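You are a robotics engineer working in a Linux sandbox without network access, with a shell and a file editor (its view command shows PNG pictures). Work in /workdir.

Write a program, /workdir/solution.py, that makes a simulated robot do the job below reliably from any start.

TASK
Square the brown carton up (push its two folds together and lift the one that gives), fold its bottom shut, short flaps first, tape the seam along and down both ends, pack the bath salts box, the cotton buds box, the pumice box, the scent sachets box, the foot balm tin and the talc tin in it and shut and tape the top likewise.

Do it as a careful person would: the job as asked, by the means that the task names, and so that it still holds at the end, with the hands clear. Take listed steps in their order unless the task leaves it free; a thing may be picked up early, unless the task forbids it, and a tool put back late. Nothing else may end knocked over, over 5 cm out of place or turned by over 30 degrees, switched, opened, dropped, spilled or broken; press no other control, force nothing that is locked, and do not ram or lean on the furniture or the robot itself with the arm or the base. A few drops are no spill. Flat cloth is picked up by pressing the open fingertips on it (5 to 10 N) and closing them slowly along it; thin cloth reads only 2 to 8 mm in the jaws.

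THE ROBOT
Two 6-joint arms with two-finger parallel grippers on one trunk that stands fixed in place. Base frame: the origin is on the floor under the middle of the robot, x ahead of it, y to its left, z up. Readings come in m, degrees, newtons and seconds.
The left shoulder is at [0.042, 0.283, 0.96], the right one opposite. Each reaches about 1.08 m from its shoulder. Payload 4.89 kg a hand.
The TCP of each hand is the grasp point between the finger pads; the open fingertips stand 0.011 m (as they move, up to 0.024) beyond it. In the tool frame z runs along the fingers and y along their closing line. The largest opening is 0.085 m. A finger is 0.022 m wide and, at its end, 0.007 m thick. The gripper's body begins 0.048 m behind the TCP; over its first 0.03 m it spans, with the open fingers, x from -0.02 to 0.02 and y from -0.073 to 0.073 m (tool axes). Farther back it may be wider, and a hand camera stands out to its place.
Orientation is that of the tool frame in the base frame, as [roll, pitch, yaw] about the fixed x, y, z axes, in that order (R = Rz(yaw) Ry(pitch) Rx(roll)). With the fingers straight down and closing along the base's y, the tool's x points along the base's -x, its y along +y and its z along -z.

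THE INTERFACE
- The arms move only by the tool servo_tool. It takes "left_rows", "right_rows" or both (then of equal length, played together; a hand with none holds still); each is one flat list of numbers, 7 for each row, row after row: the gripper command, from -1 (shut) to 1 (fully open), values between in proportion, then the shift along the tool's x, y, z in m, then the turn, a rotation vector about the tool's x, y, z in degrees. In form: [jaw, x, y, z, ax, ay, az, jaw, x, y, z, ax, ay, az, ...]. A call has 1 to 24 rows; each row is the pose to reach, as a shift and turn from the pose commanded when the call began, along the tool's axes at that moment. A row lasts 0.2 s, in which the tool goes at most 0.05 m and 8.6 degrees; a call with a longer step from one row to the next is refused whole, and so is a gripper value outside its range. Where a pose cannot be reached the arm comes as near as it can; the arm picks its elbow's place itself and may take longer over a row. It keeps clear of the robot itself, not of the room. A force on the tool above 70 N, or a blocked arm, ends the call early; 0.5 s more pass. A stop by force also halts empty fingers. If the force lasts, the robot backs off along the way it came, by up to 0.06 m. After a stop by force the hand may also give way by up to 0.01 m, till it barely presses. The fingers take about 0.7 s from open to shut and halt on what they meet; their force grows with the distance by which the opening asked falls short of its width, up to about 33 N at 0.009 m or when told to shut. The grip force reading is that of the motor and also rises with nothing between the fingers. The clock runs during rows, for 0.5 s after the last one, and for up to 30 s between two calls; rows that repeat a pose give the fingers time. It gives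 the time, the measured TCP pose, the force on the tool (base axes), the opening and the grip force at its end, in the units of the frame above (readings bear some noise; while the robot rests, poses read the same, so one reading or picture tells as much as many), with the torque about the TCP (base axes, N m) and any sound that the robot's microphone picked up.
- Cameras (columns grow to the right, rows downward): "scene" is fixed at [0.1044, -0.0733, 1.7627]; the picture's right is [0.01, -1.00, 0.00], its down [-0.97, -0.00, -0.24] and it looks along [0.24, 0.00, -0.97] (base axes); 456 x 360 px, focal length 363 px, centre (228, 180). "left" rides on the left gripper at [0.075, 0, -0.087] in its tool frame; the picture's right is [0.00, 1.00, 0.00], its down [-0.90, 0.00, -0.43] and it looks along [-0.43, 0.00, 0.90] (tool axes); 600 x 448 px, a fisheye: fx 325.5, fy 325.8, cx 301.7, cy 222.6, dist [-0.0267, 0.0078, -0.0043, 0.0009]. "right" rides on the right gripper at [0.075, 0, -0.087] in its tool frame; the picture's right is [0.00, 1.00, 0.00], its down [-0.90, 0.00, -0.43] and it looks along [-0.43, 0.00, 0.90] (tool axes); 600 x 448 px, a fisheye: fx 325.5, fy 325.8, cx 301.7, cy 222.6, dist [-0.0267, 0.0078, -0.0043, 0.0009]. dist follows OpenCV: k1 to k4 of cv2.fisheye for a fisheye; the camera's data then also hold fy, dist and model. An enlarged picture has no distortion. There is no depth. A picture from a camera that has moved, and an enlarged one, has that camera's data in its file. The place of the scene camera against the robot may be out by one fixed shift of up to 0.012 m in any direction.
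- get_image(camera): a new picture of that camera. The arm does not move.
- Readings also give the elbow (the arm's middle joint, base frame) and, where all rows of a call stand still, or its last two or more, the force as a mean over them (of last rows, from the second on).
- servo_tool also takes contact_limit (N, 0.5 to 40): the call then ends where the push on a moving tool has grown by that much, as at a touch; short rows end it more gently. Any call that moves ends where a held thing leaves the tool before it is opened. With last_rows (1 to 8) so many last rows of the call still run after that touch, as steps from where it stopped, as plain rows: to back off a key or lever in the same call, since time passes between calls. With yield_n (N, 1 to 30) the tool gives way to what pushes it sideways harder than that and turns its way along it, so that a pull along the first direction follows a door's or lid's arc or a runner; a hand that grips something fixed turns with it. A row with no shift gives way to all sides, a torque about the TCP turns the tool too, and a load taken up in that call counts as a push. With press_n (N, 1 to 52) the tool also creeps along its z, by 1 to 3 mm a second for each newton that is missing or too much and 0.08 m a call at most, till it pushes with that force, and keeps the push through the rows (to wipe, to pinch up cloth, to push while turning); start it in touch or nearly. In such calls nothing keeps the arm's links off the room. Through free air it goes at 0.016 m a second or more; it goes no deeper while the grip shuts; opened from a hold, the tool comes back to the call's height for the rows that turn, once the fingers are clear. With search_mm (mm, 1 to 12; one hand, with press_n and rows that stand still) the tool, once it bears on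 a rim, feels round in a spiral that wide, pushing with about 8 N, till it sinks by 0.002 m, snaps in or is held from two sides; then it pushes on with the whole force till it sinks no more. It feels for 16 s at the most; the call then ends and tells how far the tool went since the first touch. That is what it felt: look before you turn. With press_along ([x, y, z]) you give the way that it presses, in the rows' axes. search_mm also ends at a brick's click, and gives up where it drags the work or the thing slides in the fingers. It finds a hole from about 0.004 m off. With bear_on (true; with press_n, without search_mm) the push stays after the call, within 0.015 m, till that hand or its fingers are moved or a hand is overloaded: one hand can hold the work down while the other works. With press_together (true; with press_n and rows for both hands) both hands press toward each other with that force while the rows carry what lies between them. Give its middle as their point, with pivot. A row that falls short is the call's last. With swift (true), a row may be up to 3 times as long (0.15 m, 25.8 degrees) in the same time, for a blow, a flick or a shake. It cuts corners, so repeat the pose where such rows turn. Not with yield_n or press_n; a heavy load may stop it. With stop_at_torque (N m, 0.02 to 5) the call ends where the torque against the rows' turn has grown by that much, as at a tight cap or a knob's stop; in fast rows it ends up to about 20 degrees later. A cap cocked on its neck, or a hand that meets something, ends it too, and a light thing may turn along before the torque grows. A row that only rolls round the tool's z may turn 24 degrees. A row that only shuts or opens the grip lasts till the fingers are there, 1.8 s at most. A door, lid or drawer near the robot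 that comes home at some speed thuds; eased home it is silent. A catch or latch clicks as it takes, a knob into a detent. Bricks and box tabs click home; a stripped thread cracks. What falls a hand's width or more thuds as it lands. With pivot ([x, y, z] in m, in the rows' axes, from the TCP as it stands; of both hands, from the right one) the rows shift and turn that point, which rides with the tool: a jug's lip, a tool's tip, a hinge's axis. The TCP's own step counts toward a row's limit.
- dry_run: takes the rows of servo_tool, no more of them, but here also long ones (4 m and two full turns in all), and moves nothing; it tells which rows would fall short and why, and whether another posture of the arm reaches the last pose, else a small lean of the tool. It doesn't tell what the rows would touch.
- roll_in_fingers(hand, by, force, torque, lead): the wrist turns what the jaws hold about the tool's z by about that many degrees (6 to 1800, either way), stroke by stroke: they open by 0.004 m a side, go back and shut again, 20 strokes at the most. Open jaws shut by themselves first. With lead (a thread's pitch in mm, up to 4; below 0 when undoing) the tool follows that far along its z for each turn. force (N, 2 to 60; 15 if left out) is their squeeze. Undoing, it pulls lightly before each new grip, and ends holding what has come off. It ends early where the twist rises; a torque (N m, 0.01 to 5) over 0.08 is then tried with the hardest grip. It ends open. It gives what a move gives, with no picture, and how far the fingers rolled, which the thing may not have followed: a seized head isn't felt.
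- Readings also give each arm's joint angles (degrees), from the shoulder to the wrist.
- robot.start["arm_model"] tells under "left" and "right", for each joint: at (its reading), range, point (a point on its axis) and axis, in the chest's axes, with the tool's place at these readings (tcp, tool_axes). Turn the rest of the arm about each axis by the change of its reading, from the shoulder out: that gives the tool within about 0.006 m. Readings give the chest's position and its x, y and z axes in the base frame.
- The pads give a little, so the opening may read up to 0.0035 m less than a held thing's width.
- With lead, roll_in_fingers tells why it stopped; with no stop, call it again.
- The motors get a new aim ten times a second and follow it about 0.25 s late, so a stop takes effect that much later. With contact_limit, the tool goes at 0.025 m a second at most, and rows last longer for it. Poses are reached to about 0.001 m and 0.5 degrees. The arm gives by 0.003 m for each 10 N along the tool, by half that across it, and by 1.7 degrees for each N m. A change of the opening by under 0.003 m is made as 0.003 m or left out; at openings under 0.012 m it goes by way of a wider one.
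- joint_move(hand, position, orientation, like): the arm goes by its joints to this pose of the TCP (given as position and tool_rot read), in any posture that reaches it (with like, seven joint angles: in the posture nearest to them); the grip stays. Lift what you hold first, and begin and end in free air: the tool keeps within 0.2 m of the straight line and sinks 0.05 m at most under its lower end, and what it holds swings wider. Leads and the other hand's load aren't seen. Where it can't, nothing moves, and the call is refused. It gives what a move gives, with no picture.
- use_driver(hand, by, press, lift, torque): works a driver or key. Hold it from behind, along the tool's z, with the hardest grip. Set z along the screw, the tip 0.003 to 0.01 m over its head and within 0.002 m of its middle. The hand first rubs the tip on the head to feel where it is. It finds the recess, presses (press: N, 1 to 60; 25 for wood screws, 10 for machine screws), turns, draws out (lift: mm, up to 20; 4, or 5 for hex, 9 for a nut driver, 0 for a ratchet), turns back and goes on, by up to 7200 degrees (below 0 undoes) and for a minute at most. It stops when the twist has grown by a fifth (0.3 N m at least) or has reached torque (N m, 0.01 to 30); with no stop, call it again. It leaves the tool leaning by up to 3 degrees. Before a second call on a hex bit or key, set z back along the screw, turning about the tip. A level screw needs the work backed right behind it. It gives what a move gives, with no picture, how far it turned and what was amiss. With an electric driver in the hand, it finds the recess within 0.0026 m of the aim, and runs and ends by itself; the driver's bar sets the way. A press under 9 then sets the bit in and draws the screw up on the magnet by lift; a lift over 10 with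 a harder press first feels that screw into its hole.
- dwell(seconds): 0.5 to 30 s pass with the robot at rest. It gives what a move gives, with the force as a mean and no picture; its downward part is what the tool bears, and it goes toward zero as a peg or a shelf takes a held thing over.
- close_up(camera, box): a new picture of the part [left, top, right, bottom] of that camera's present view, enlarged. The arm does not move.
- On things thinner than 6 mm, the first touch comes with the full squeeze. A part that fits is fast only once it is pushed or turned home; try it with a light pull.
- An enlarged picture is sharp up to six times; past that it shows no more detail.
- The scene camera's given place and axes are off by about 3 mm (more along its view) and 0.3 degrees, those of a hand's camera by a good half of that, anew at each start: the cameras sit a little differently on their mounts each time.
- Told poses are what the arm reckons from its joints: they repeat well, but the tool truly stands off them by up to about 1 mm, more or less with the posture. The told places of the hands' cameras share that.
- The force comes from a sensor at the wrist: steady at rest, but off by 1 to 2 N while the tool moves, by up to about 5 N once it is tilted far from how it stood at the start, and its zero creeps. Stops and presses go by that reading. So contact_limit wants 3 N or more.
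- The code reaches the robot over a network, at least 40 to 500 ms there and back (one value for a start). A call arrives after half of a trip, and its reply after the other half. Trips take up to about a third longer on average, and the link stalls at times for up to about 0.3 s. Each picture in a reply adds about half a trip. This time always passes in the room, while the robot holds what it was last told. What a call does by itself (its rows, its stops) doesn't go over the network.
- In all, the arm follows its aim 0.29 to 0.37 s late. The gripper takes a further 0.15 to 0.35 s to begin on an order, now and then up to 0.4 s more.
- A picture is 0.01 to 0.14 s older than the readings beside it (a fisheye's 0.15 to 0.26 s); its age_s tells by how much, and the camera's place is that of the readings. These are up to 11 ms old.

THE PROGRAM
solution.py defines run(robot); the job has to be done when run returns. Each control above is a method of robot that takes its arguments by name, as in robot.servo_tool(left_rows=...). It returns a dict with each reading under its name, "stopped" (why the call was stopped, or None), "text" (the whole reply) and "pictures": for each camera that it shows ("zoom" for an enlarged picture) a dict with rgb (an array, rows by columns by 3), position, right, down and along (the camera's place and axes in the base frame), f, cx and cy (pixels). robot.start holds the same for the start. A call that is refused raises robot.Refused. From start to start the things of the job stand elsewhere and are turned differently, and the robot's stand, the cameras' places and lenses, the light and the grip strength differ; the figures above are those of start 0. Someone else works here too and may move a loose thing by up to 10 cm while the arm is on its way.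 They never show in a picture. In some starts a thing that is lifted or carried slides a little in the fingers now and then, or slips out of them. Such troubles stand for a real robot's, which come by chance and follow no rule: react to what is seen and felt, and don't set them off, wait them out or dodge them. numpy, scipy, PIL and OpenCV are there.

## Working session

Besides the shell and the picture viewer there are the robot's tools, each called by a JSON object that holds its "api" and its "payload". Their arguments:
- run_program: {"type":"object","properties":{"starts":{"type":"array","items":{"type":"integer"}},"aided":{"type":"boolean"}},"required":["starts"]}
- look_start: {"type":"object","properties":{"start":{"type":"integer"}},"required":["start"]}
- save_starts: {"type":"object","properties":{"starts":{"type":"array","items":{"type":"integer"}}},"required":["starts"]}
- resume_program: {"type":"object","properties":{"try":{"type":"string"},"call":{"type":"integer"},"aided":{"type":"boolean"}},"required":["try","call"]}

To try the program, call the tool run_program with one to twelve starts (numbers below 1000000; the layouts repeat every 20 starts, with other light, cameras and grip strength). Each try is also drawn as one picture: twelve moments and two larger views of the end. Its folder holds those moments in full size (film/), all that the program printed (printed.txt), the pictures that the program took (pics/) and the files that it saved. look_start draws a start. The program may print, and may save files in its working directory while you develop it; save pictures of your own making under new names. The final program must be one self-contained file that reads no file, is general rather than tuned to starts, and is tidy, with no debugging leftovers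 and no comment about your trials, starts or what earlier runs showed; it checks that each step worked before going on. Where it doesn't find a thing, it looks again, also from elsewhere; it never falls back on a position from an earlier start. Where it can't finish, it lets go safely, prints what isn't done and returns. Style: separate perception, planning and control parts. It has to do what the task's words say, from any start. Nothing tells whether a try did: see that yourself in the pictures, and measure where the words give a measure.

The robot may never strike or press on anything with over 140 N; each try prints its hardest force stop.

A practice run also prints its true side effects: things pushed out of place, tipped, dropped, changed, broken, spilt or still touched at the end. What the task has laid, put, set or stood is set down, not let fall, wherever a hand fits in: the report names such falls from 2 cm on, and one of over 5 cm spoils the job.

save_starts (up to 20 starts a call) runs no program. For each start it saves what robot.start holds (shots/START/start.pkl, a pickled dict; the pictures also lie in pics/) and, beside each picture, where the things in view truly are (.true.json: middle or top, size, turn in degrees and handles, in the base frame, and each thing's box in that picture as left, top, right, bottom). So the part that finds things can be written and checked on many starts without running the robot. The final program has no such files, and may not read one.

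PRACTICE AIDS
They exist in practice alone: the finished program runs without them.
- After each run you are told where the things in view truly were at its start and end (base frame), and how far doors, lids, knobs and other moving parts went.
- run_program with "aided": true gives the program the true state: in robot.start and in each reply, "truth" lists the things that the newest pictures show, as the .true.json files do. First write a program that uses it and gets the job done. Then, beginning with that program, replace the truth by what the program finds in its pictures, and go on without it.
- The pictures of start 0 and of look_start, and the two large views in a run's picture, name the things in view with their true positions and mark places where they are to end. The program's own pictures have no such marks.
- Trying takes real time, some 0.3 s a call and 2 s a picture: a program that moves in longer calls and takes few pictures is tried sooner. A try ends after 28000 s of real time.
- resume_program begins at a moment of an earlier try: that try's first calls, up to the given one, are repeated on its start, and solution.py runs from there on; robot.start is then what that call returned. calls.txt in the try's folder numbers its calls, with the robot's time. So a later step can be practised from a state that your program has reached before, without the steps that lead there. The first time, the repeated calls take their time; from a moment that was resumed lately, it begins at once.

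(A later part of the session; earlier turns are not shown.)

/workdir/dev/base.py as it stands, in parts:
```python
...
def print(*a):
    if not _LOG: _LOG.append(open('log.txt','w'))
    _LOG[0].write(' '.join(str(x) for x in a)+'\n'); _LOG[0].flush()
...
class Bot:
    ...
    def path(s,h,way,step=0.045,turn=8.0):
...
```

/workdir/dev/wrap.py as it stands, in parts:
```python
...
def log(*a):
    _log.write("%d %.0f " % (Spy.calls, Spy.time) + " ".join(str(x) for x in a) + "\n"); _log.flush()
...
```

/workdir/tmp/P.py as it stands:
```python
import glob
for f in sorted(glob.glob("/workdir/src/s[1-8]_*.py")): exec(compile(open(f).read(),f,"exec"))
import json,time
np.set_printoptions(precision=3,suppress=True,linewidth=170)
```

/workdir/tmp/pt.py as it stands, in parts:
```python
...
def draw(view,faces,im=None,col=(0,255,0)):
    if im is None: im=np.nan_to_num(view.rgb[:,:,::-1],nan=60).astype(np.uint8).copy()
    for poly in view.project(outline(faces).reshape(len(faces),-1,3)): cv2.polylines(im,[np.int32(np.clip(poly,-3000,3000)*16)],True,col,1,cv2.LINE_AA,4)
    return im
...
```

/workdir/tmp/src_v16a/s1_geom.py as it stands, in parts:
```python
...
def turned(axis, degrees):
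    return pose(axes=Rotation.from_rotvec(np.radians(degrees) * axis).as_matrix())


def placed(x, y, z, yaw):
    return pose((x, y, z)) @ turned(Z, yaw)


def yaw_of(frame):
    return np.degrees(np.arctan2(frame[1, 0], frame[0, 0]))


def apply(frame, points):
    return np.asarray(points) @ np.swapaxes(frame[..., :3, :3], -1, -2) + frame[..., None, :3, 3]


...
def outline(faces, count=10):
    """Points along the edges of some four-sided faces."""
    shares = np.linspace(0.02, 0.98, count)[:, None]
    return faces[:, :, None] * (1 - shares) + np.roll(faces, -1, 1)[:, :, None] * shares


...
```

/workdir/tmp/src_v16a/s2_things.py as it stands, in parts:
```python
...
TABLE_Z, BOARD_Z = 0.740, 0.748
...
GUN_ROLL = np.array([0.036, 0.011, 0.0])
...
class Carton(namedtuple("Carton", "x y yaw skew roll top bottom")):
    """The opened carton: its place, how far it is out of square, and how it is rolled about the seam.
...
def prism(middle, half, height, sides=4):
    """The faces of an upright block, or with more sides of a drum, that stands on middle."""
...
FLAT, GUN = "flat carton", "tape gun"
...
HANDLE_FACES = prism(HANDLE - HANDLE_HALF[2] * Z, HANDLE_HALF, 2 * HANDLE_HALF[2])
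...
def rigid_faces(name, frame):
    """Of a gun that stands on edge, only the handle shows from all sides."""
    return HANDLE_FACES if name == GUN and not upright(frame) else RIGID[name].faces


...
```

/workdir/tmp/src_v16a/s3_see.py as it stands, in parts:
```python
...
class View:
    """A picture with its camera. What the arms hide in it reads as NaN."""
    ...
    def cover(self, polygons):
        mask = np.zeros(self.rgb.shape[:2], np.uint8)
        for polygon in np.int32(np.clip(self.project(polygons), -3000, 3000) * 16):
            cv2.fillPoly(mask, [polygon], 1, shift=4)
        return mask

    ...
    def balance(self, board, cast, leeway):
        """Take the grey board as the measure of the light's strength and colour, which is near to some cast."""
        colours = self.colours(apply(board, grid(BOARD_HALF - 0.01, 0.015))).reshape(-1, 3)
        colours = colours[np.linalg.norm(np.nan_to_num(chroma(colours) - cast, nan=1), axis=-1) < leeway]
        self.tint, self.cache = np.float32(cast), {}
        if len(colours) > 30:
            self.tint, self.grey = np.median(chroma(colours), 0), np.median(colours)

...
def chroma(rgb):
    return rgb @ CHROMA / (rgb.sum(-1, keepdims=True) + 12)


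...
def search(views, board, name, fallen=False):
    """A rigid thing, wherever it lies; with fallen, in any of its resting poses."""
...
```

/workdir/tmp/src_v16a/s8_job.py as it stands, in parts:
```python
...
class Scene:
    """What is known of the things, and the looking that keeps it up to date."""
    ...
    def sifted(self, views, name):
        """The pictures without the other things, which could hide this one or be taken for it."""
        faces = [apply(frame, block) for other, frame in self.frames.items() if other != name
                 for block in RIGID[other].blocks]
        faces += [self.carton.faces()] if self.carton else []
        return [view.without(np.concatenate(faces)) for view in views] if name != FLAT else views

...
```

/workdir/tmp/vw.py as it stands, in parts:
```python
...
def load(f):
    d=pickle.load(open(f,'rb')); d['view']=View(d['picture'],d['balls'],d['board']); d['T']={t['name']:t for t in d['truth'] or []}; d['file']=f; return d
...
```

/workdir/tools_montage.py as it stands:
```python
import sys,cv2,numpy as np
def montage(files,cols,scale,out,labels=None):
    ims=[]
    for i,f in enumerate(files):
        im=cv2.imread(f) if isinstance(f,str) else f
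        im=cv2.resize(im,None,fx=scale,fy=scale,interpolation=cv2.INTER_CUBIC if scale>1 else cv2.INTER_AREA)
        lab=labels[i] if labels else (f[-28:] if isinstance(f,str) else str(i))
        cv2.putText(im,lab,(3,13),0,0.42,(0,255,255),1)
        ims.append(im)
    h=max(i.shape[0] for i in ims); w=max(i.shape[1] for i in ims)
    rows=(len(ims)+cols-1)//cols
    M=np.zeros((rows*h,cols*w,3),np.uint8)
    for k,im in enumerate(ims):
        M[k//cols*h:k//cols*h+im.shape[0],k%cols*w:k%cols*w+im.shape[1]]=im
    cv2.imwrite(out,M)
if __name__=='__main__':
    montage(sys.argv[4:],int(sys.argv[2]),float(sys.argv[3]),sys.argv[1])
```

View /workdir/runs/068_start96/film.png

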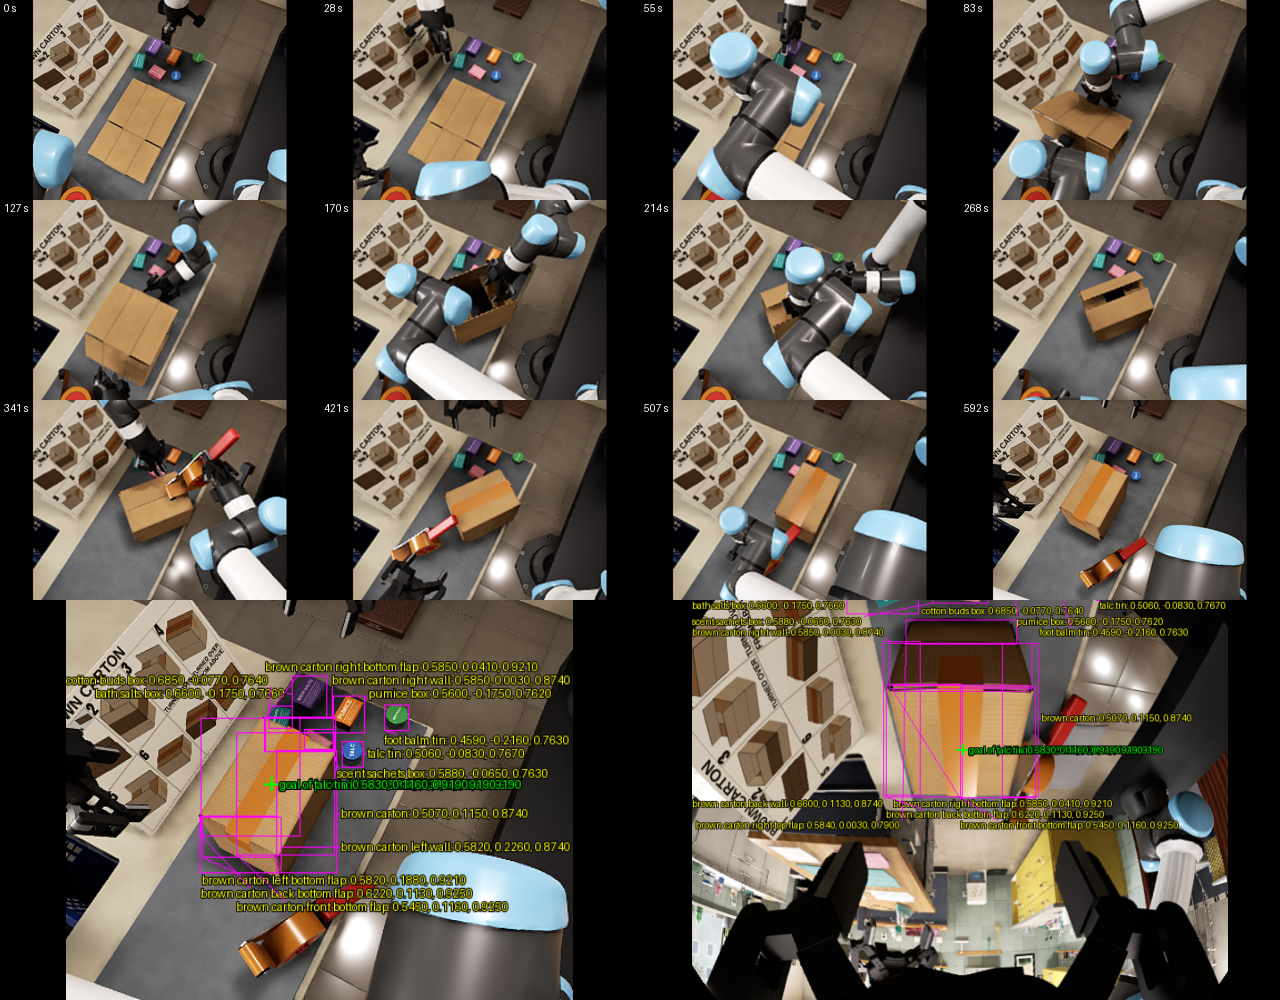

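```bash
cd /workdir; cat tmp/pt.py; cat tmp/vw.py; python3 - <<'E'
import pickle,glob,numpy as np
for f in sorted(glob.glob('runs/068_start96/v*.pkl')):
    d=pickle.load(open(f,'rb')); t=[t for t in d['truth'] or [] if t['name']=='red tape gun']
    print(f[-9:],d['who'][-30:],t and {k:v for k,v in t[0].items() if k not in('name','box')})
E
```

```text
exec(open('tmp/P.py').read())
import pickle
L=json.load(open('tmp/layouts.json'))
def balls_of(r):
    out=[]
    for h in HANDS:
        a=Arm(h,np.delete(r[h+'_joint angles'],2),r[h+'_opening']); out+= [a.links,a.end]
    return np.concatenate(out)
def draw(view,faces,im=None,col=(0,255,0)):
    if im is None: im=np.nan_to_num(view.rgb[:,:,::-1],nan=60).astype(np.uint8).copy()
    for poly in view.project(outline(faces).reshape(len(faces),-1,3)): cv2.polylines(im,[np.int32(np.clip(poly,-3000,3000)*16)],True,col,1,cv2.LINE_AA,4)
    return im
def loadpic(f):
    d=json.load(open(f[:-4]+'.json')); d['rgb']=cv2.imread(f)[:,:,::-1].copy(); return d
def err(frame,t,sym=180):
    return '%.0f,%.0f,%.1f'%((frame[0,3]-t['centre'][0])*1e3,(frame[1,3]-t['centre'][1])*1e3,(yaw_of(frame)-t['yaw']+sym/2)%sym-sym/2)
exec(open('tmp/pt.py').read())
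import sys,glob; sys.path.insert(0,'.')
from tools_montage import montage
def load(f):
    d=pickle.load(open(f,'rb')); d['view']=View(d['picture'],d['balls'],d['board']); d['T']={t['name']:t for t in d['truth'] or []}; d['file']=f; return d
def plain(d): return d['picture']['rgb'][:,:,::-1].copy()
if __name__=='__main__':
    ims=[]
    for f in sys.argv[3:]:
        d=load(f); im=(plain(d)*np.where(np.isnan(d['view'].rgb),0.6,1)+np.isnan(d['view'].rgb)*[40,0,0]).astype(np.uint8)
        if d['carton']: draw(d['view'],Carton(*d['carton']).faces(),im)
        for n,fr in d['frames'].items(): draw(d['view'],apply(fr,RIGID[n].faces),im)
        cv2.putText(im,f[-8:-4]+' '+d['who'][-30:],(5,15),0,0.5,(0,255,255),1); ims.append(cv2.resize(im,(600,448)))
    montage(ims,int(sys.argv[1]),float(sys.argv[2]),'tmp/m.png')
v0158.pkl locate_carton/look/view/view {'centre': [0.598, 0.29, 0.832], 'size': [0.307, 0.125, 0.058], 'yaw': 51.0, 'tilt': 90, 'foot_top_z': [0.689, 0.974], 'handles': [[0.557, 0.241, 0.902]]}
v0159.pkl locate_carton/look/view/view {'centre': [0.598, 0.29, 0.832], 'size': [0.307, 0.125, 0.058], 'yaw': 51.0, 'tilt': 90, 'foot_top_z': [0.689, 0.974], 'handles': [[0.557, 0.241, 0.902]]}
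v0162.pkl /locate/inspect/look/view/view {'centre': [0.598, 0.29, 0.832], 'size': [0.307, 0.125, 0.058], 'yaw': 51.0, 'tilt': 90, 'foot_top_z': [0.689, 0.974], 'handles': [[0.557, 0.241, 0.902]]}
v0164.pkl /locate/inspect/look/view/view {'centre': [0.598, 0.29, 0.832], 'size': [0.307, 0.125, 0.058], 'yaw': 51.0, 'tilt': 90, 'foot_top_z': [0.689, 0.974], 'handles': [[0.557, 0.241, 0.902]]}
v0169.pkl eside/confirm_carton/view/view {'centre': [0.599, 0.285, 0.832], 'size': [0.307, 0.125, 0.058], 'yaw': 60.0, 'tilt': 90, 'foot_top_z': [0.689, 0.975], 'handles': [[0.567, 0.23, 0.903]]}
v0170.pkl eside/confirm_carton/view/view {'centre': [0.599, 0.285, 0.832], 'size': [0.307, 0.125, 0.058], 'yaw': 60.0, 'tilt': 90, 'foot_top_z': [0.689, 0.975], 'handles': [[0.567, 0.23, 0.903]]}
v0171.pkl eside/confirm_carton/view/view {'centre': [0.599, 0.285, 0.832], 'size': [0.307, 0.125, 0.058], 'yaw': 60.0, 'tilt': 90, 'foot_top_z': [0.689, 0.975], 'handles': [[0.567, 0.23, 0.903]]}
v0180.pkl y/locate_carton/look/view/view {'centre': [0.491, 0.303, 0.831], 'size': [0.307, 0.125, 0.058], 'yaw': 68.0, 'tilt': 90, 'foot_top_z': [0.692, 0.97], 'handles': [[0.466, 0.241, 0.899]]}
v0181.pkl y/locate_carton/look/view/view {'centre': [0.491, 0.303, 0.831], 'size': [0.307, 0.125, 0.058], 'yaw': 68.0, 'tilt': 90, 'foot_top_z': [0.692, 0.97], 'handles': [[0.466, 0.241, 0.899]]}
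v0183.pkl /review/inspect/look/view/view {'centre': [0.491, 0.303, 0.831], 'size': [0.307, 0.125, 0.058], 'yaw': 68.0, 'tilt': 90, 'foot_top_z': [0.692, 0.97], 'handles': [[0.466, 0.241, 0.899]]}
v0186.pkl /review/inspect/look/view/view {'centre': [0.491, 0.303, 0.831], 'size': [0.307, 0.125, 0.058], 'yaw': 68.0, 'tilt': 90, 'foot_top_z': [0.692, 0.97], 'handles': [[0.466, 0.241, 0.899]]}
v0195.pkl /locate/inspect/look/view/view []
v0197.pkl /locate/inspect/look/view/view {'centre': [0.416, 0.282, 0.795], 'size': [0.307, 0.125, 0.058], 'yaw': 65.0, 'tilt': 90, 'foot_top_z': [0.677, 0.914], 'handles': [[0.377, 0.198, 0.774]]}
v0199.pkl ght/locate/scan/look/view/view {'centre': [0.416, 0.282, 0.795], 'size': [0.307, 0.125, 0.058], 'yaw': 65.0, 'tilt': 90, 'foot_top_z': [0.677, 0.914], 'handles': [[0.377, 0.198, 0.774]]}
v0200.pkl ght/locate/scan/look/view/view {'centre': [0.416, 0.282, 0.795], 'size': [0.307, 0.125, 0.058], 'yaw': 65.0, 'tilt': 90, 'foot_top_z': [0.677, 0.914], 'handles': [[0.377, 0.198, 0.774]]}
v0203.pkl ght/locate/scan/look/view/view {'centre': [0.416, 0.282, 0.795], 'size': [0.307, 0.125, 0.058], 'yaw': 65.0, 'tilt': 90, 'foot_top_z': [0.677, 0.914], 'handles': [[0.377, 0.198, 0.774]]}
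v0204.pkl ght/locate/scan/look/view/view {'centre': [0.416, 0.282, 0.795], 'size': [0.307, 0.125, 0.058], 'yaw': 65.0, 'tilt': 90, 'foot_top_z': [0.677, 0.914], 'handles': [[0.377, 0.198, 0.774]]}
v0207.pkl /locate/inspect/look/view/view {'centre': [0.416, 0.282, 0.795], 'size': [0.307, 0.125, 0.058], 'yaw': 65.0, 'tilt': 90, 'foot_top_z': [0.677, 0.914], 'handles': [[0.377, 0.198, 0.774]]}
v0209.pkl /locate/inspect/look/view/view {'centre': [0.416, 0.282, 0.795], 'size': [0.307, 0.125, 0.058], 'yaw': 65.0, 'tilt': 90, 'foot_top_z': [0.677, 0.914], 'handles': [[0.377, 0.198, 0.774]]}
v0213.pkl eside/confirm_carton/view/view {'centre': [0.416, 0.282, 0.795], 'size': [0.307, 0.125, 0.058], 'yaw': 65.0, 'tilt': 90, 'foot_top_z': [0.677, 0.914], 'handles': [[0.377, 0.198, 0.774]]}
v0214.pkl eside/confirm_carton/view/view {'centre': [0.416, 0.282, 0.795], 'size': [0.307, 0.125, 0.058], 'yaw': 65.0, 'tilt': 90, 'foot_top_z': [0.677, 0.914], 'handles': [[0.377, 0.198, 0.774]]}
v0215.pkl eside/confirm_carton/view/view {'centre': [0.416, 0.282, 0.795], 'size': [0.307, 0.125, 0.058], 'yaw': 65.0, 'tilt': 90, 'foot_top_z': [0.677, 0.914], 'handles': [[0.377, 0.198, 0.774]]}
v0223.pkl y/locate_carton/look/view/view []
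v0224.pkl y/locate_carton/look/view/view []
```

```bash
cd /workdir; cat > tmp/fallen_list.py <<'E'
import pickle,glob,numpy as np,collections,json
out=collections.defaultdict(list)
for r in sorted(glob.glob('runs/*')):
    try: L=open(r+'/log.txt').read()
    except: continue
    if 'held thing left' in L and ('up 0.0' in L or 'tip_over' in L or 'set_right' in L):
        ls=[l for l in L.split('\n') if 'search' in l and 'tape gun' in l and 'up 1.00' not in l]
        lost=[l[:110] for l in L.split('\n') if 'SETBACK' in l and 'held thing' in l]
        if ls: print(r,len(ls),[l.split()[0] for l in ls][:12],lost[:2])
E
python3 tmp/fallen_list.py | cut -c1-330
```

```text
runs/041_start2 3 ['9', '97', '137'] []
runs/042_start5 5 ['10', '90', '141', '145', '207'] []
runs/043_start4 9 ['11', '86', '101', '105', '111', '114', '121', '126', '130'] ['95 229 SETBACK <run_path>.Setback: stopped in row 9 (left hand): the held thing left the tool; the commanded p']
runs/043_start5 4 ['10', '84', '163', '197'] []
runs/044_start21 2 ['10', '101'] []
runs/044_start29 4 ['10', '84', '142', '149'] []
runs/044_start3 5 ['10', '14', '105', '372', '428'] []
runs/044_start31 3 ['10', '89', '156'] []
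runs/044_start33 8 ['9', '83', '343', '424', '429', '433', '437', '440'] ['419 1018 SETBACK <run_path>.Setback: stopped in row 8 (left hand): the held thing left the tool; the commanded']
runs/044_start35 5 ['10', '103', '370', '411', '451'] []
runs/044_start37 6 ['10', '80', '348', '389', '428', '432'] []
runs/044_start38 5 ['10', '83', '368', '411', '452'] []
runs/046_start1 10 ['154', '160', '165', '171', '176', '183', '189', '193', '199', '204'] ['133 320 SETBACK <run_path>.Setback: stopped in row 2 (left hand): the held thing left the tool; the commanded ', '137 327 SETBACK <run_path>.Setback: stopped in row 8 (left hand): the held thing left the tool; the commanded ']
runs/046_start4 21 ['65', '71', '106', '112', '116', '125', '136', '142', '147', '155', '159', '166'] ['52 122 SETBACK <run_path>.Setback: stopped in row 1 (left hand): the held thing left the tool; the commanded p', '56 128 SETBACK <run_path>.Setback: stopped in row 7 (left hand): the held thing left the tool; the commanded p']
runs/049_start16 2 ['123', '178'] []
runs/049_start4 40 ['126', '132', '136', '143', '148', '159', '165', '170', '177', '183', '194', '200'] []
runs/049_start8 2 ['164', '226'] ['91 223 SETBACK <run_path>.Setback: stopped in row 5 (left hand): the held thing left the tool; the commanded p']
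runs/054_start63 7 ['159', '190', '200', '207', '217', '227', '237'] ['150 387 SETBACK <run_path>.Setback: stopped in row 11 (left hand): the held thing left the tool; the commanded']
runs/055_start63 2 ['163', '185'] ['149 384 SETBACK <run_path>.Setback: stopped in row 16 (left hand): the held thing left the tool; the commanded']
runs/056_start87 33 ['192', '198', '203', '210', '227', '233', '238', '245', '249', '262', '268', '273'] ['175 536 SETBACK <run_path>.Setback: stopped in row 12 (left hand): the held thing left the tool; the commanded']
runs/059_start86 1 ['429'] []
runs/060_start10 1 ['413'] ['398 1013 SETBACK <run_path>.Setback: stopped in row 10 (left hand): the held thing left the tool; the commande']
runs/060_start82 15 ['112', '118', '123', '132', '138', '154', '161', '167', '174', '178', '194', '201'] ['96 282 SETBACK <run_path>.Setback: stopped in row 9 (left hand): the held thing left the tool; the commanded p']
runs/062_start102 1 ['202'] ['182 480 SETBACK <run_path>.Setback: stopped in row 10 (left hand): the held thing left the tool; the commanded', '368 932 SETBACK <run_path>.Setback: stopped in row 5 (left hand): the held thing left the tool; the commanded ']
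runs/068_start96 5 ['164', '186', '197', '204', '209'] []
```

```bash
cd /workdir; cat tmp/P.py | head -20; cat > tmp/gv.py <<'E'
exec(open('tmp/pt.py').read())
import sys,glob
class FakeRig: pass
def load(f):
    d=pickle.load(open(f,'rb')); v=View(d['picture'],d['balls'])
    sc=Scene(None); sc.board=d['board']; sc.frames=dict(d['frames']); sc.carton=Carton(*d['carton']) if d['carton'] else None
    b,=sc.sifted([v],None); b.balance(sc.board,(0,0),0.16); v.balance(sc.board,b.tint,0.07)
    d['view'],d['scene']=v,sc; d['T']={t['name']:t for t in d['truth'] or []}; d['file']=f; return d
def shown(v): return np.nan_to_num(v.rgb[:,:,::-1],nan=0).astype(np.uint8).copy()
def mont(ims,n,f='tmp/m.png',w=500):
    t=[cv2.resize(i,(w,w*448//600),interpolation=cv2.INTER_AREA) for i in ims]
    while len(t)%n: t.append(0*t[0])
    cv2.imwrite(f,np.vstack([np.hstack(t[i:i+n]) for i in range(0,len(t),n)]))
E
cat > tmp/g96.py <<'E'
exec(open('tmp/gv.py').read())
ims=[]
for a,b in ((162,164),(183,186),(195,197),(207,209)):
    ds=[load('runs/068_start96/v%04d.pkl'%n) for n in (a,b)]; sc=ds[-1]['scene']
    vs=sc.sifted([d['view'] for d in ds],GUN)
    r=search(vs,sc.board,GUN,True); print(a,r.support,r.merit,r.thing[:3,3],yaw_of(r.thing))
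    for d,v in zip(ds,vs):
        im=(shown(v)//2+shown(d['view'])//2); ims.append(draw(v,apply(r.thing,rigid_faces(GUN,r.thing)),im))
mont(ims,4)
E
python3 tmp/g96.py
```

```text
import glob
for f in sorted(glob.glob("/workdir/src/s[1-8]_*.py")): exec(compile(open(f).read(),f,"exec"))
import json,time
np.set_printoptions(precision=3,suppress=True,linewidth=170)
162 0.7829171872927426 0.36259680350300294 [0.607 0.378 0.792] 83.62776914529545
183 0.49296565675380644 0.37919607224955176 [0.464 0.271 0.835] 40.0247722753065
195 0.4411340761155116 0.3731261171318382 [0.53  0.37  0.792] 44.247171267069355
207 0.6935582297952231 0.6927846568144164 [0.411 0.27  0.792] 66.5248722426056
```

View /workdir/tmp/m.png

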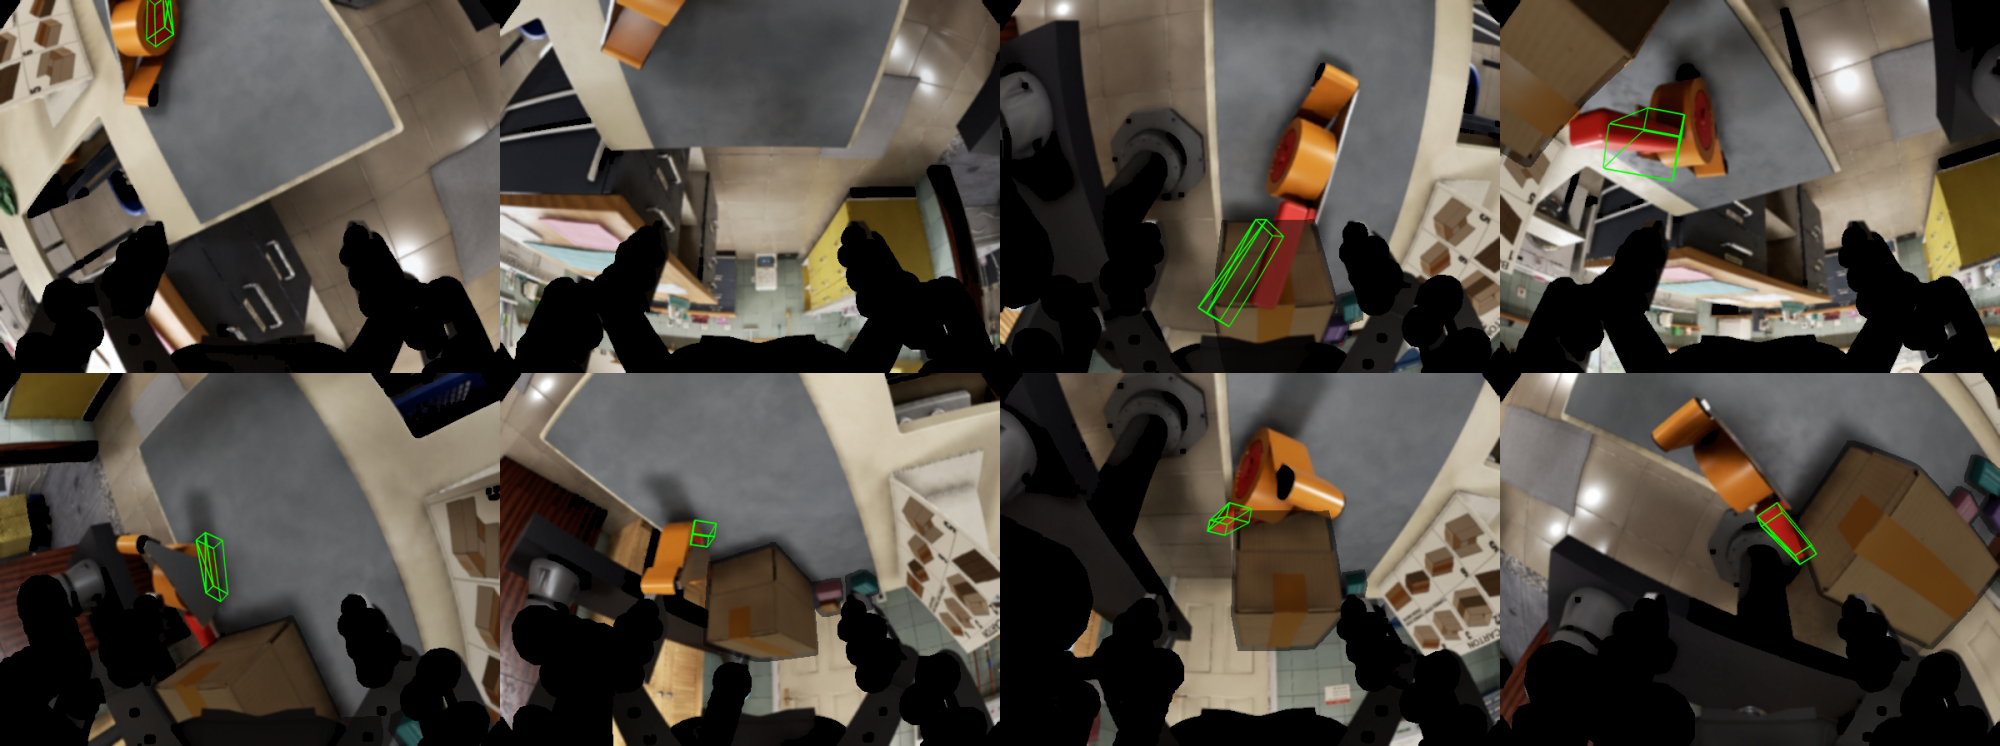

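```bash
cd /workdir; nproc; head -c 900 tmp/gg5.py; echo; echo ....; head -c 1500 tmp/gg6.py; echo; cat > tmp/gset.py <<'E'
import pickle,glob,numpy as np,os
rows=[]
for r in sorted(glob.glob('runs/0[4-6]*')):
    if not os.path.exists(r+'/log.txt'): continue
    L=open(r+'/log.txt').read()
    if 'held thing left' not in L and not r.startswith(('runs/068','runs/049','runs/047','runs/048')): continue
    last=None
    for f in sorted(glob.glob(r+'/v*.pkl')):
        d=pickle.load(open(f,'rb'))
        t=[t for t in d.get('truth') or [] if t['name']=='red tape gun']
        if t and t[0].get('tilt',0)>20 and t[0]['centre'][2]<0.86 and 'look' in d['who']:
            key=(tuple(t[0]['centre']),t[0]['yaw'],t[0]['tilt'],tuple(t[0]['handles'][0]))
            if key!=last: rows.append([r,key,[]])
            rows[-1][2].append(int(f[-8:-4])); last=key
for r in rows: print(r)
E
python3 tmp/gset.py | cut -c1-230
```

```text
2
import sys,pickle,numpy as np,cv2,glob
exec(open('src/s1_geom.py').read()+open('src/s2_things.py').read()+open('src/s3_see.py').read())
np.set_printoptions(precision=1,suppress=True,linewidth=200)
D=[d for d in pickle.load(open('tmp/gg.pkl','rb'))[1:] if 'confirm' not in d[5] and abs(d[3][0])<0.03]
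V=[View(d[1]) for d in D]
top=GUN_GRIP+HANDLE_HALF[2]*Z
def end(view,gun,inside,half=0.007,q=50,p=6,w=16):
    steps=np.arange(0.008,0.040,0.00005); lines=top+steps[:,None]*X+np.linspace(-half,half,15)[:,None,None]*Y
    s=inside(*np.moveaxis(view.colours(apply(gun,lines)),-1,0)); drop=np.nan_to_num(s[:,:-w]-s[:,w:])
    drop=np.percentile(drop,q,0) if q else np.maximum(drop,0).mean(0)
    return np.average(steps[w//2:-w//2],weights=np.maximum(drop,1e-3)**p)
T=[]
for f,p,gun,c,h,who,lean in D:
    k=(c[2]-h[2])/0.0935; T.append((h[0]+0.0895,c[2]-0.026*k,k,lean))
T=np.array(T); take=np.array(['
....
exec(open('tmp/gg5.py').read().split("def end(")[0])
L=np.log
def gauge(view,gun,near,sig,wf):
    def border(start, across, along, first, last, inside, prior=None):
        steps=np.arange(first,last,0.00005); lines=start+steps[:,None]*across+np.linspace(-0.007,0.007,15)[:,None,None]*along
        s=inside(*np.moveaxis(view.colours(apply(gun,lines)),-1,0)); drop=np.nan_to_num(s[:,:-16]-s[:,16:]); steps=steps[8:-8]
        drop=np.maximum(drop,0).mean(0)
        if prior: drop=drop/(1+((steps-prior)/sig)**2)
        return np.average(steps,weights=np.maximum(drop,1e-3)**6)
    end=border(top,X,Y,0.008,0.040,lambda r,g,b:0.8*L(b+6)-L(g+6),near)
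    widths=[sum(border(top+x*X,side,X,0.006,0.016,wf) for side in (Y,-Y)) for x in GAUGED]
    return np.append(end,np.log(widths)*(apply(np.linalg.inv(gun),[view.origin])[0,2]-0.008))
for sig in (0.004,0.007):
 for n,wf in dict(old=lambda r,g,b:np.maximum(r-1.15*g,0),sq=lambda r,g,b:np.sqrt(np.maximum(r-1.15*g,0)+4),sat=lambda r,g,b:np.minimum(np.maximum(r-1.15*g,0),30),rg=lambda r,g,b:np.clip(L(r+10)-L(g+10),0.1,0.7),rg2=lambda r,g,b:np.clip(L(r+10)-L(g+10),0.05,0.4)).items():
  R=[]
  for (f,p,gun,c,h,who,lean),v in zip(D,V):
    k=(c[2]-h[2])/0.0935; t=np.array([c[0],c[2]+k*0.141,c[2]-0.042*k])
    if 'take' in who: g0,t0,r0=gauge(v,gun,None,sig,wf),t,f[:-10]; continue
    if 'g0' not in globals() or f[:-10]!=r0: continue
    g=gauge(v,gun,g0[0],sig,wf); S=gun_slide(g-g0); a,b=apply(S,[GUN_ROLLER,GUN_GRIP])-[GUN_ROLLER,GUN_GRIP]; e=
['runs/041_start2', ((0.571, 0.038, 0.797), -31.0, 90, (0.491, 0.086, 0.78)), [157, 158, 161, 162]]
['runs/043_start4', ((0.756, 0.311, 0.827), -15.0, 90, (0.708, 0.323, 0.908)), [99, 101, 105, 109, 111, 116, 121, 123, 126, 128, 130]]
['runs/046_start1', ((0.403, 0.45, 0.797), -34.0, 90, (0.325, 0.502, 0.78)), [141, 142, 144, 145, 152, 154, 156, 157, 159, 160, 163, 165, 167, 168, 170, 171, 174, 176, 178, 179, 181, 183, 185, 186, 188, 189, 191, 193, 195, 196, 19
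['runs/046_start4', ((0.625, 0.514, 0.835), 21.0, 90, (0.579, 0.496, 0.916)), [104, 106, 108, 109, 111, 112, 114, 116, 122, 125, 127, 128, 134, 136, 138, 139, 141, 142, 144, 147, 150, 151, 154, 155, 159, 164, 166, 175, 177, 179, 1
['runs/047_start1', ((0.616, 0.447, 0.836), -16.0, 91, (0.578, 0.458, 0.922)), [55, 57]]
['runs/047_start4', ((0.563, 0.469, 0.835), 11.0, 90, (0.514, 0.459, 0.916)), [54, 56]]
['runs/047_start4', ((0.479, 0.536, 0.793), -9.0, 90, (0.389, 0.551, 0.764)), [99, 101, 103, 104, 106, 107, 109, 111, 117, 118, 121]]
['runs/047_start4', ((0.475, 0.534, 0.792), -9.0, 90, (0.385, 0.547, 0.762)), [130, 131, 139, 147, 148, 150, 153, 155, 156, 158, 159, 161, 163, 170, 172, 174, 175, 178, 179, 182, 184, 186, 187, 190, 191, 194, 196, 201, 203]]
['runs/047_start4', ((0.483, 0.574, 0.794), -20.0, 90, (0.396, 0.605, 0.769)), [211, 213, 218, 219, 221, 224, 226, 227, 229, 230, 232, 234]]
['runs/047_start6', ((0.917, 0.304, 0.835), -14.0, 90, (0.869, 0.315, 0.916)), [51, 53]]
['runs/047_start8', ((0.45, 0.491, 0.835), -2.0, 90, (0.401, 0.493, 0.916)), [54, 56]]
['runs/047_start8', ((0.379, 0.54, 0.793), -10.0, 90, (0.29, 0.557, 0.765)), [98, 101]]
['runs/047_start8', ((0.363, 0.506, 0.793), -33.0, 90, (0.286, 0.555, 0.767)), [107, 109]]
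['runs/047_start8', ((0.34, 0.48, 0.793), -48.0, 90, (0.279, 0.549, 0.768)), [115, 117]]
['runs/047_start8', ((0.307, 0.462, 0.793), -65.0, 90, (0.268, 0.545, 0.768)), [123, 125]]
['runs/049_start1', ((0.426, 0.522, 0.81), -22.0, 90, (0.339, 0.557, 0.828)), [116, 118, 120, 121, 124, 125, 128, 130, 132, 133, 135, 136, 138, 140, 142, 143, 145, 147, 149, 150, 152, 153, 155, 157]]
['runs/049_start1', ((0.37, 0.532, 0.792), 5.0, 90, (0.28, 0.523, 0.76)), [166, 168, 170, 171, 173, 174, 176, 178, 185, 186, 188, 191, 193, 194, 196, 198, 200, 201, 203, 204, 206, 208, 215, 216, 218, 221, 226, 228, 230, 231, 233, 
['runs/049_start16', ((0.51, 0.518, 0.796), -13.0, 90, (0.42, 0.539, 0.776)), [121, 123]]
['runs/049_start16', ((0.627, 0.459, 0.835), -51.0, 90, (0.596, 0.497, 0.916)), [176, 178]]
['runs/049_start4', ((0.474, 0.533, 0.792), -14.0, 90, (0.386, 0.555, 0.764)), [124, 126, 128, 129, 131, 132, 134, 136, 142, 143, 146, 148, 157, 159, 161, 162, 164, 165, 168, 170, 172, 173, 176, 177, 179, 183, 194, 196, 197, 199, 
['runs/049_start8', ((0.408, 0.517, 0.796), -12.0, 90, (0.317, 0.537, 0.775)), [162, 164]]
['runs/049_start8', ((0.582, 0.474, 0.835), -20.0, 90, (0.536, 0.491, 0.916)), [224, 226]]
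['runs/059_start86', ((0.938, 0.312, 0.797), 18.0, 90, (0.849, 0.283, 0.78)), [416, 417, 419, 420, 423, 424, 426, 429]]
['runs/060_start10', ((0.952, 0.331, 0.835), -14.0, 90, (0.904, 0.342, 0.916)), [401, 402, 404, 405, 408, 409, 411, 413]]
['runs/062_start102', ((0.699, 0.271, 0.797), 21.0, 90, (0.612, 0.237, 0.78)), [186, 187, 192, 193, 199, 202]]
['runs/068_start96', ((0.598, 0.29, 0.832), 51.0, 90, (0.557, 0.241, 0.902)), [158, 159, 162, 164]]
['runs/068_start96', ((0.491, 0.303, 0.831), 68.0, 90, (0.466, 0.241, 0.899)), [180, 181, 183, 186]]
['runs/068_start96', ((0.416, 0.282, 0.795), 65.0, 90, (0.377, 0.198, 0.774)), [197, 199, 200, 203, 204, 207, 209]]
```

```bash
cd /workdir; cat > tmp/gcache.py <<'E'
exec(open('tmp/gv.py').read())
import os,re
exec(open('tmp/gset.py').read().split('for r in rows')[0])
sets=[]
for r,(c,yaw,tilt,h),ns in rows:
    ds=[]
    for n in ns[:14]:
        try:
            d=pickle.load(open('%s/v%04d.pkl'%(r,n),'rb'))
            if d['carton'] and len(d['carton'])!=7: continue
            ds.append((n,d['who']))
        except Exception as e: print(e)
    groups=[];i=0
    while i<len(ds):
        k=4 if 'scan' in ds[i][1] else 2
        g=[x for x in ds[i:i+k] if ('scan' in x[1])==(k==4) and ('inspect' in x[1])==('inspect' in ds[i][1])]
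        if len(g)==k and ('scan' in g[0][1] or 'inspect' in g[0][1]): groups.append([x[0] for x in g])
        i+=len(g)
    c,h=np.array(c),np.array(h); d=c-h; y=np.degrees(np.arctan2(d[1],d[0]))
    p=np.degrees(np.arctan2(-d[2],np.hypot(*d[:2]))-np.arctan2(0.0165,0.0935))
    fr=placed(*c,y)@turned(Y,p)@turned(X,-90)
    for g in groups[:4]: sets.append((r,g,fr,p))
    print(r,groups[:4],'pitch %.0f'%p,'roll z %.4f'%(apply(fr,[GUN_ROLL])[0,2]-BOARD_Z))
pickle.dump(sets,open('tmp/gsets.pkl','wb')); print(len(sets))
E
python3 tmp/gcache.py
cat > tmp/ghue.py <<'E'
exec(open('tmp/gv.py').read())
sets=pickle.load(open('tmp/gsets.pkl','rb')); ims=[]
ROLL=prism(GUN_ROLL-0.024*Z,(0.0535,0.0535),0.048,14)
for r,g,fr,p in sets[::4]:
    d=load('%s/v%04d.pkl'%(r,g[0])); v=d['view']
    s=''
    for nm,faces in (('handle',HANDLE_FACES),('roll',ROLL)):
        m=v.cover(outline(apply(fr,faces)).reshape(len(faces),-1,3))>0; c=(chroma(v.rgb)-v.tint)[m]; c=c[np.isfinite(c[:,0])]
        if len(c)>20: s+=' %s hue %s sat %s'%(nm,np.percentile(np.degrees(np.arctan2(c[:,1],c[:,0])),(25,50,75)).round(),np.percentile(np.hypot(*c.T),(10,25,50,75)).round(2))
    print(r,g,s); ims.append(draw(v,apply(fr,np.concatenate([HANDLE_FACES,ROLL])),shown(v)))
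mont(ims,5,w=400)
E
python3 tmp/ghue.py
```

```text
runs/041_start2 [] pitch -20 roll z 0.0512
runs/043_start4 [] pitch 49 roll z 0.0447
runs/046_start1 [[152, 154], [156, 157, 159, 160], [163, 165]] pitch -20 roll z 0.0512
runs/046_start4 [[104, 106], [108, 109, 111, 112], [114, 116], [122, 125]] pitch 49 roll z 0.0527
runs/047_start1 [[55, 57]] pitch 55 roll z 0.0521
runs/047_start4 [[54, 56]] pitch 48 roll z 0.0528
runs/047_start4 [[99, 101], [103, 104, 106, 107], [109, 111]] pitch -28 roll z 0.0520
runs/047_start4 [[150, 153], [155, 156, 158, 159], [161, 163]] pitch -28 roll z 0.0514
runs/047_start4 [[211, 213], [221, 224], [226, 227, 229, 230], [232, 234]] pitch -25 roll z 0.0513
runs/047_start6 [[51, 53]] pitch 49 roll z 0.0527
runs/047_start8 [[54, 56]] pitch 49 roll z 0.0527
runs/047_start8 [[98, 101]] pitch -27 roll z 0.0517
runs/047_start8 [[107, 109]] pitch -26 roll z 0.0508
runs/047_start8 [[115, 117]] pitch -25 roll z 0.0504
runs/047_start8 [[123, 125]] pitch -25 roll z 0.0504
runs/049_start1 [[116, 118], [120, 121, 124, 125], [128, 130], [132, 133, 135, 136]] pitch 1 roll z 0.0505
runs/049_start1 [[166, 168], [170, 171, 173, 174], [176, 178], [188, 191]] pitch -29 roll z 0.0521
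runs/049_start16 [[121, 123]] pitch -22 roll z 0.0514
runs/049_start16 [[176, 178]] pitch 49 roll z 0.0527
runs/049_start4 [[124, 126], [128, 129, 131, 132], [134, 136], [146, 148]] pitch -27 roll z 0.0506
runs/049_start8 [[162, 164]] pitch -23 roll z 0.0518
runs/049_start8 [[224, 226]] pitch 49 roll z 0.0527
runs/059_start86 [[419, 420, 423, 424], [426, 429]] pitch -20 roll z 0.0512
runs/060_start10 [[404, 405, 408, 409], [411, 413]] pitch 49 roll z 0.0527
runs/062_start102 [[199, 202]] pitch -20 roll z 0.0512
runs/068_start96 [[162, 164]] pitch 38 roll z 0.0533
runs/068_start96 [[183, 186]] pitch 35 roll z 0.0531
runs/068_start96 [[199, 200, 203, 204], [207, 209]] pitch -23 roll z 0.0508
50
runs/046_start1 [152, 154]  handle hue [3. 4. 4.] sat [0.24 0.45 0.48 0.49] roll hue [22. 29. 36.] sat [0.13 0.32 0.38 0.45]
runs/046_start4 [108, 109, 111, 112]  handle hue [3. 4. 5.] sat [0.37 0.4  0.45 0.48] roll hue [25. 36. 38.] sat [0.24 0.31 0.34 0.38]
runs/047_start4 [54, 56]  handle hue [2. 3. 5.] sat [0.29 0.4  0.67 0.71] roll hue [ 3. 23. 25.] sat [0.39 0.47 0.5  0.7 ]
runs/047_start4 [150, 153]  handle hue [12. 26. 30.] sat [0.02 0.04 0.1  0.33] roll hue [26. 31. 34.] sat [0.03 0.31 0.38 0.41]
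runs/047_start4 [221, 224]  handle hue [12. 29. 32.] sat [0.12 0.33 0.37 0.41] roll hue [27. 31. 33.] sat [0.27 0.36 0.39 0.4 ]
runs/047_start8 [54, 56]  handle hue [2. 2. 6.] sat [0.29 0.39 0.7  0.73] roll hue [ 3. 22. 25.] sat [0.39 0.47 0.49 0.71]
runs/047_start8 [123, 125]  handle hue [3. 3. 3.] sat [0.31 0.47 0.56 0.57] roll hue [21. 26. 30.] sat [0.12 0.32 0.39 0.43]
runs/049_start1 [132, 133, 135, 136]  handle hue [3. 3. 4.] sat [0.24 0.4  0.47 0.51] roll hue [27. 30. 33.] sat [0.   0.17 0.36 0.4 ]
runs/049_start1 [188, 191]  handle hue [3. 3. 4.] sat [0.07 0.32 0.56 0.59] roll hue [18. 30. 36.] sat [0.   0.   0.21 0.37]
runs/049_start4 [128, 129, 131, 132]  handle hue [3. 3. 6.] sat [0.32 0.46 0.62 0.64] roll hue [26. 29. 30.] sat [0.25 0.34 0.39 0.43]
runs/049_start8 [224, 226]  handle hue [3. 3. 5.] sat [0.36 0.48 0.62 0.7 ] roll hue [ 5. 23. 25.] sat [0.37 0.44 0.49 0.64]
runs/060_start10 [411, 413]  handle hue [2. 3. 4.] sat [0.26 0.43 0.55 0.66] roll hue [21. 25. 36.] sat [0.08 0.08 0.45 0.49]
runs/068_start96 [199, 200, 203, 204]  handle hue [20. 27. 33.] sat [0.1  0.22 0.3  0.35] roll hue [28. 30. 30.] sat [0.21 0.33 0.42 0.43]
```

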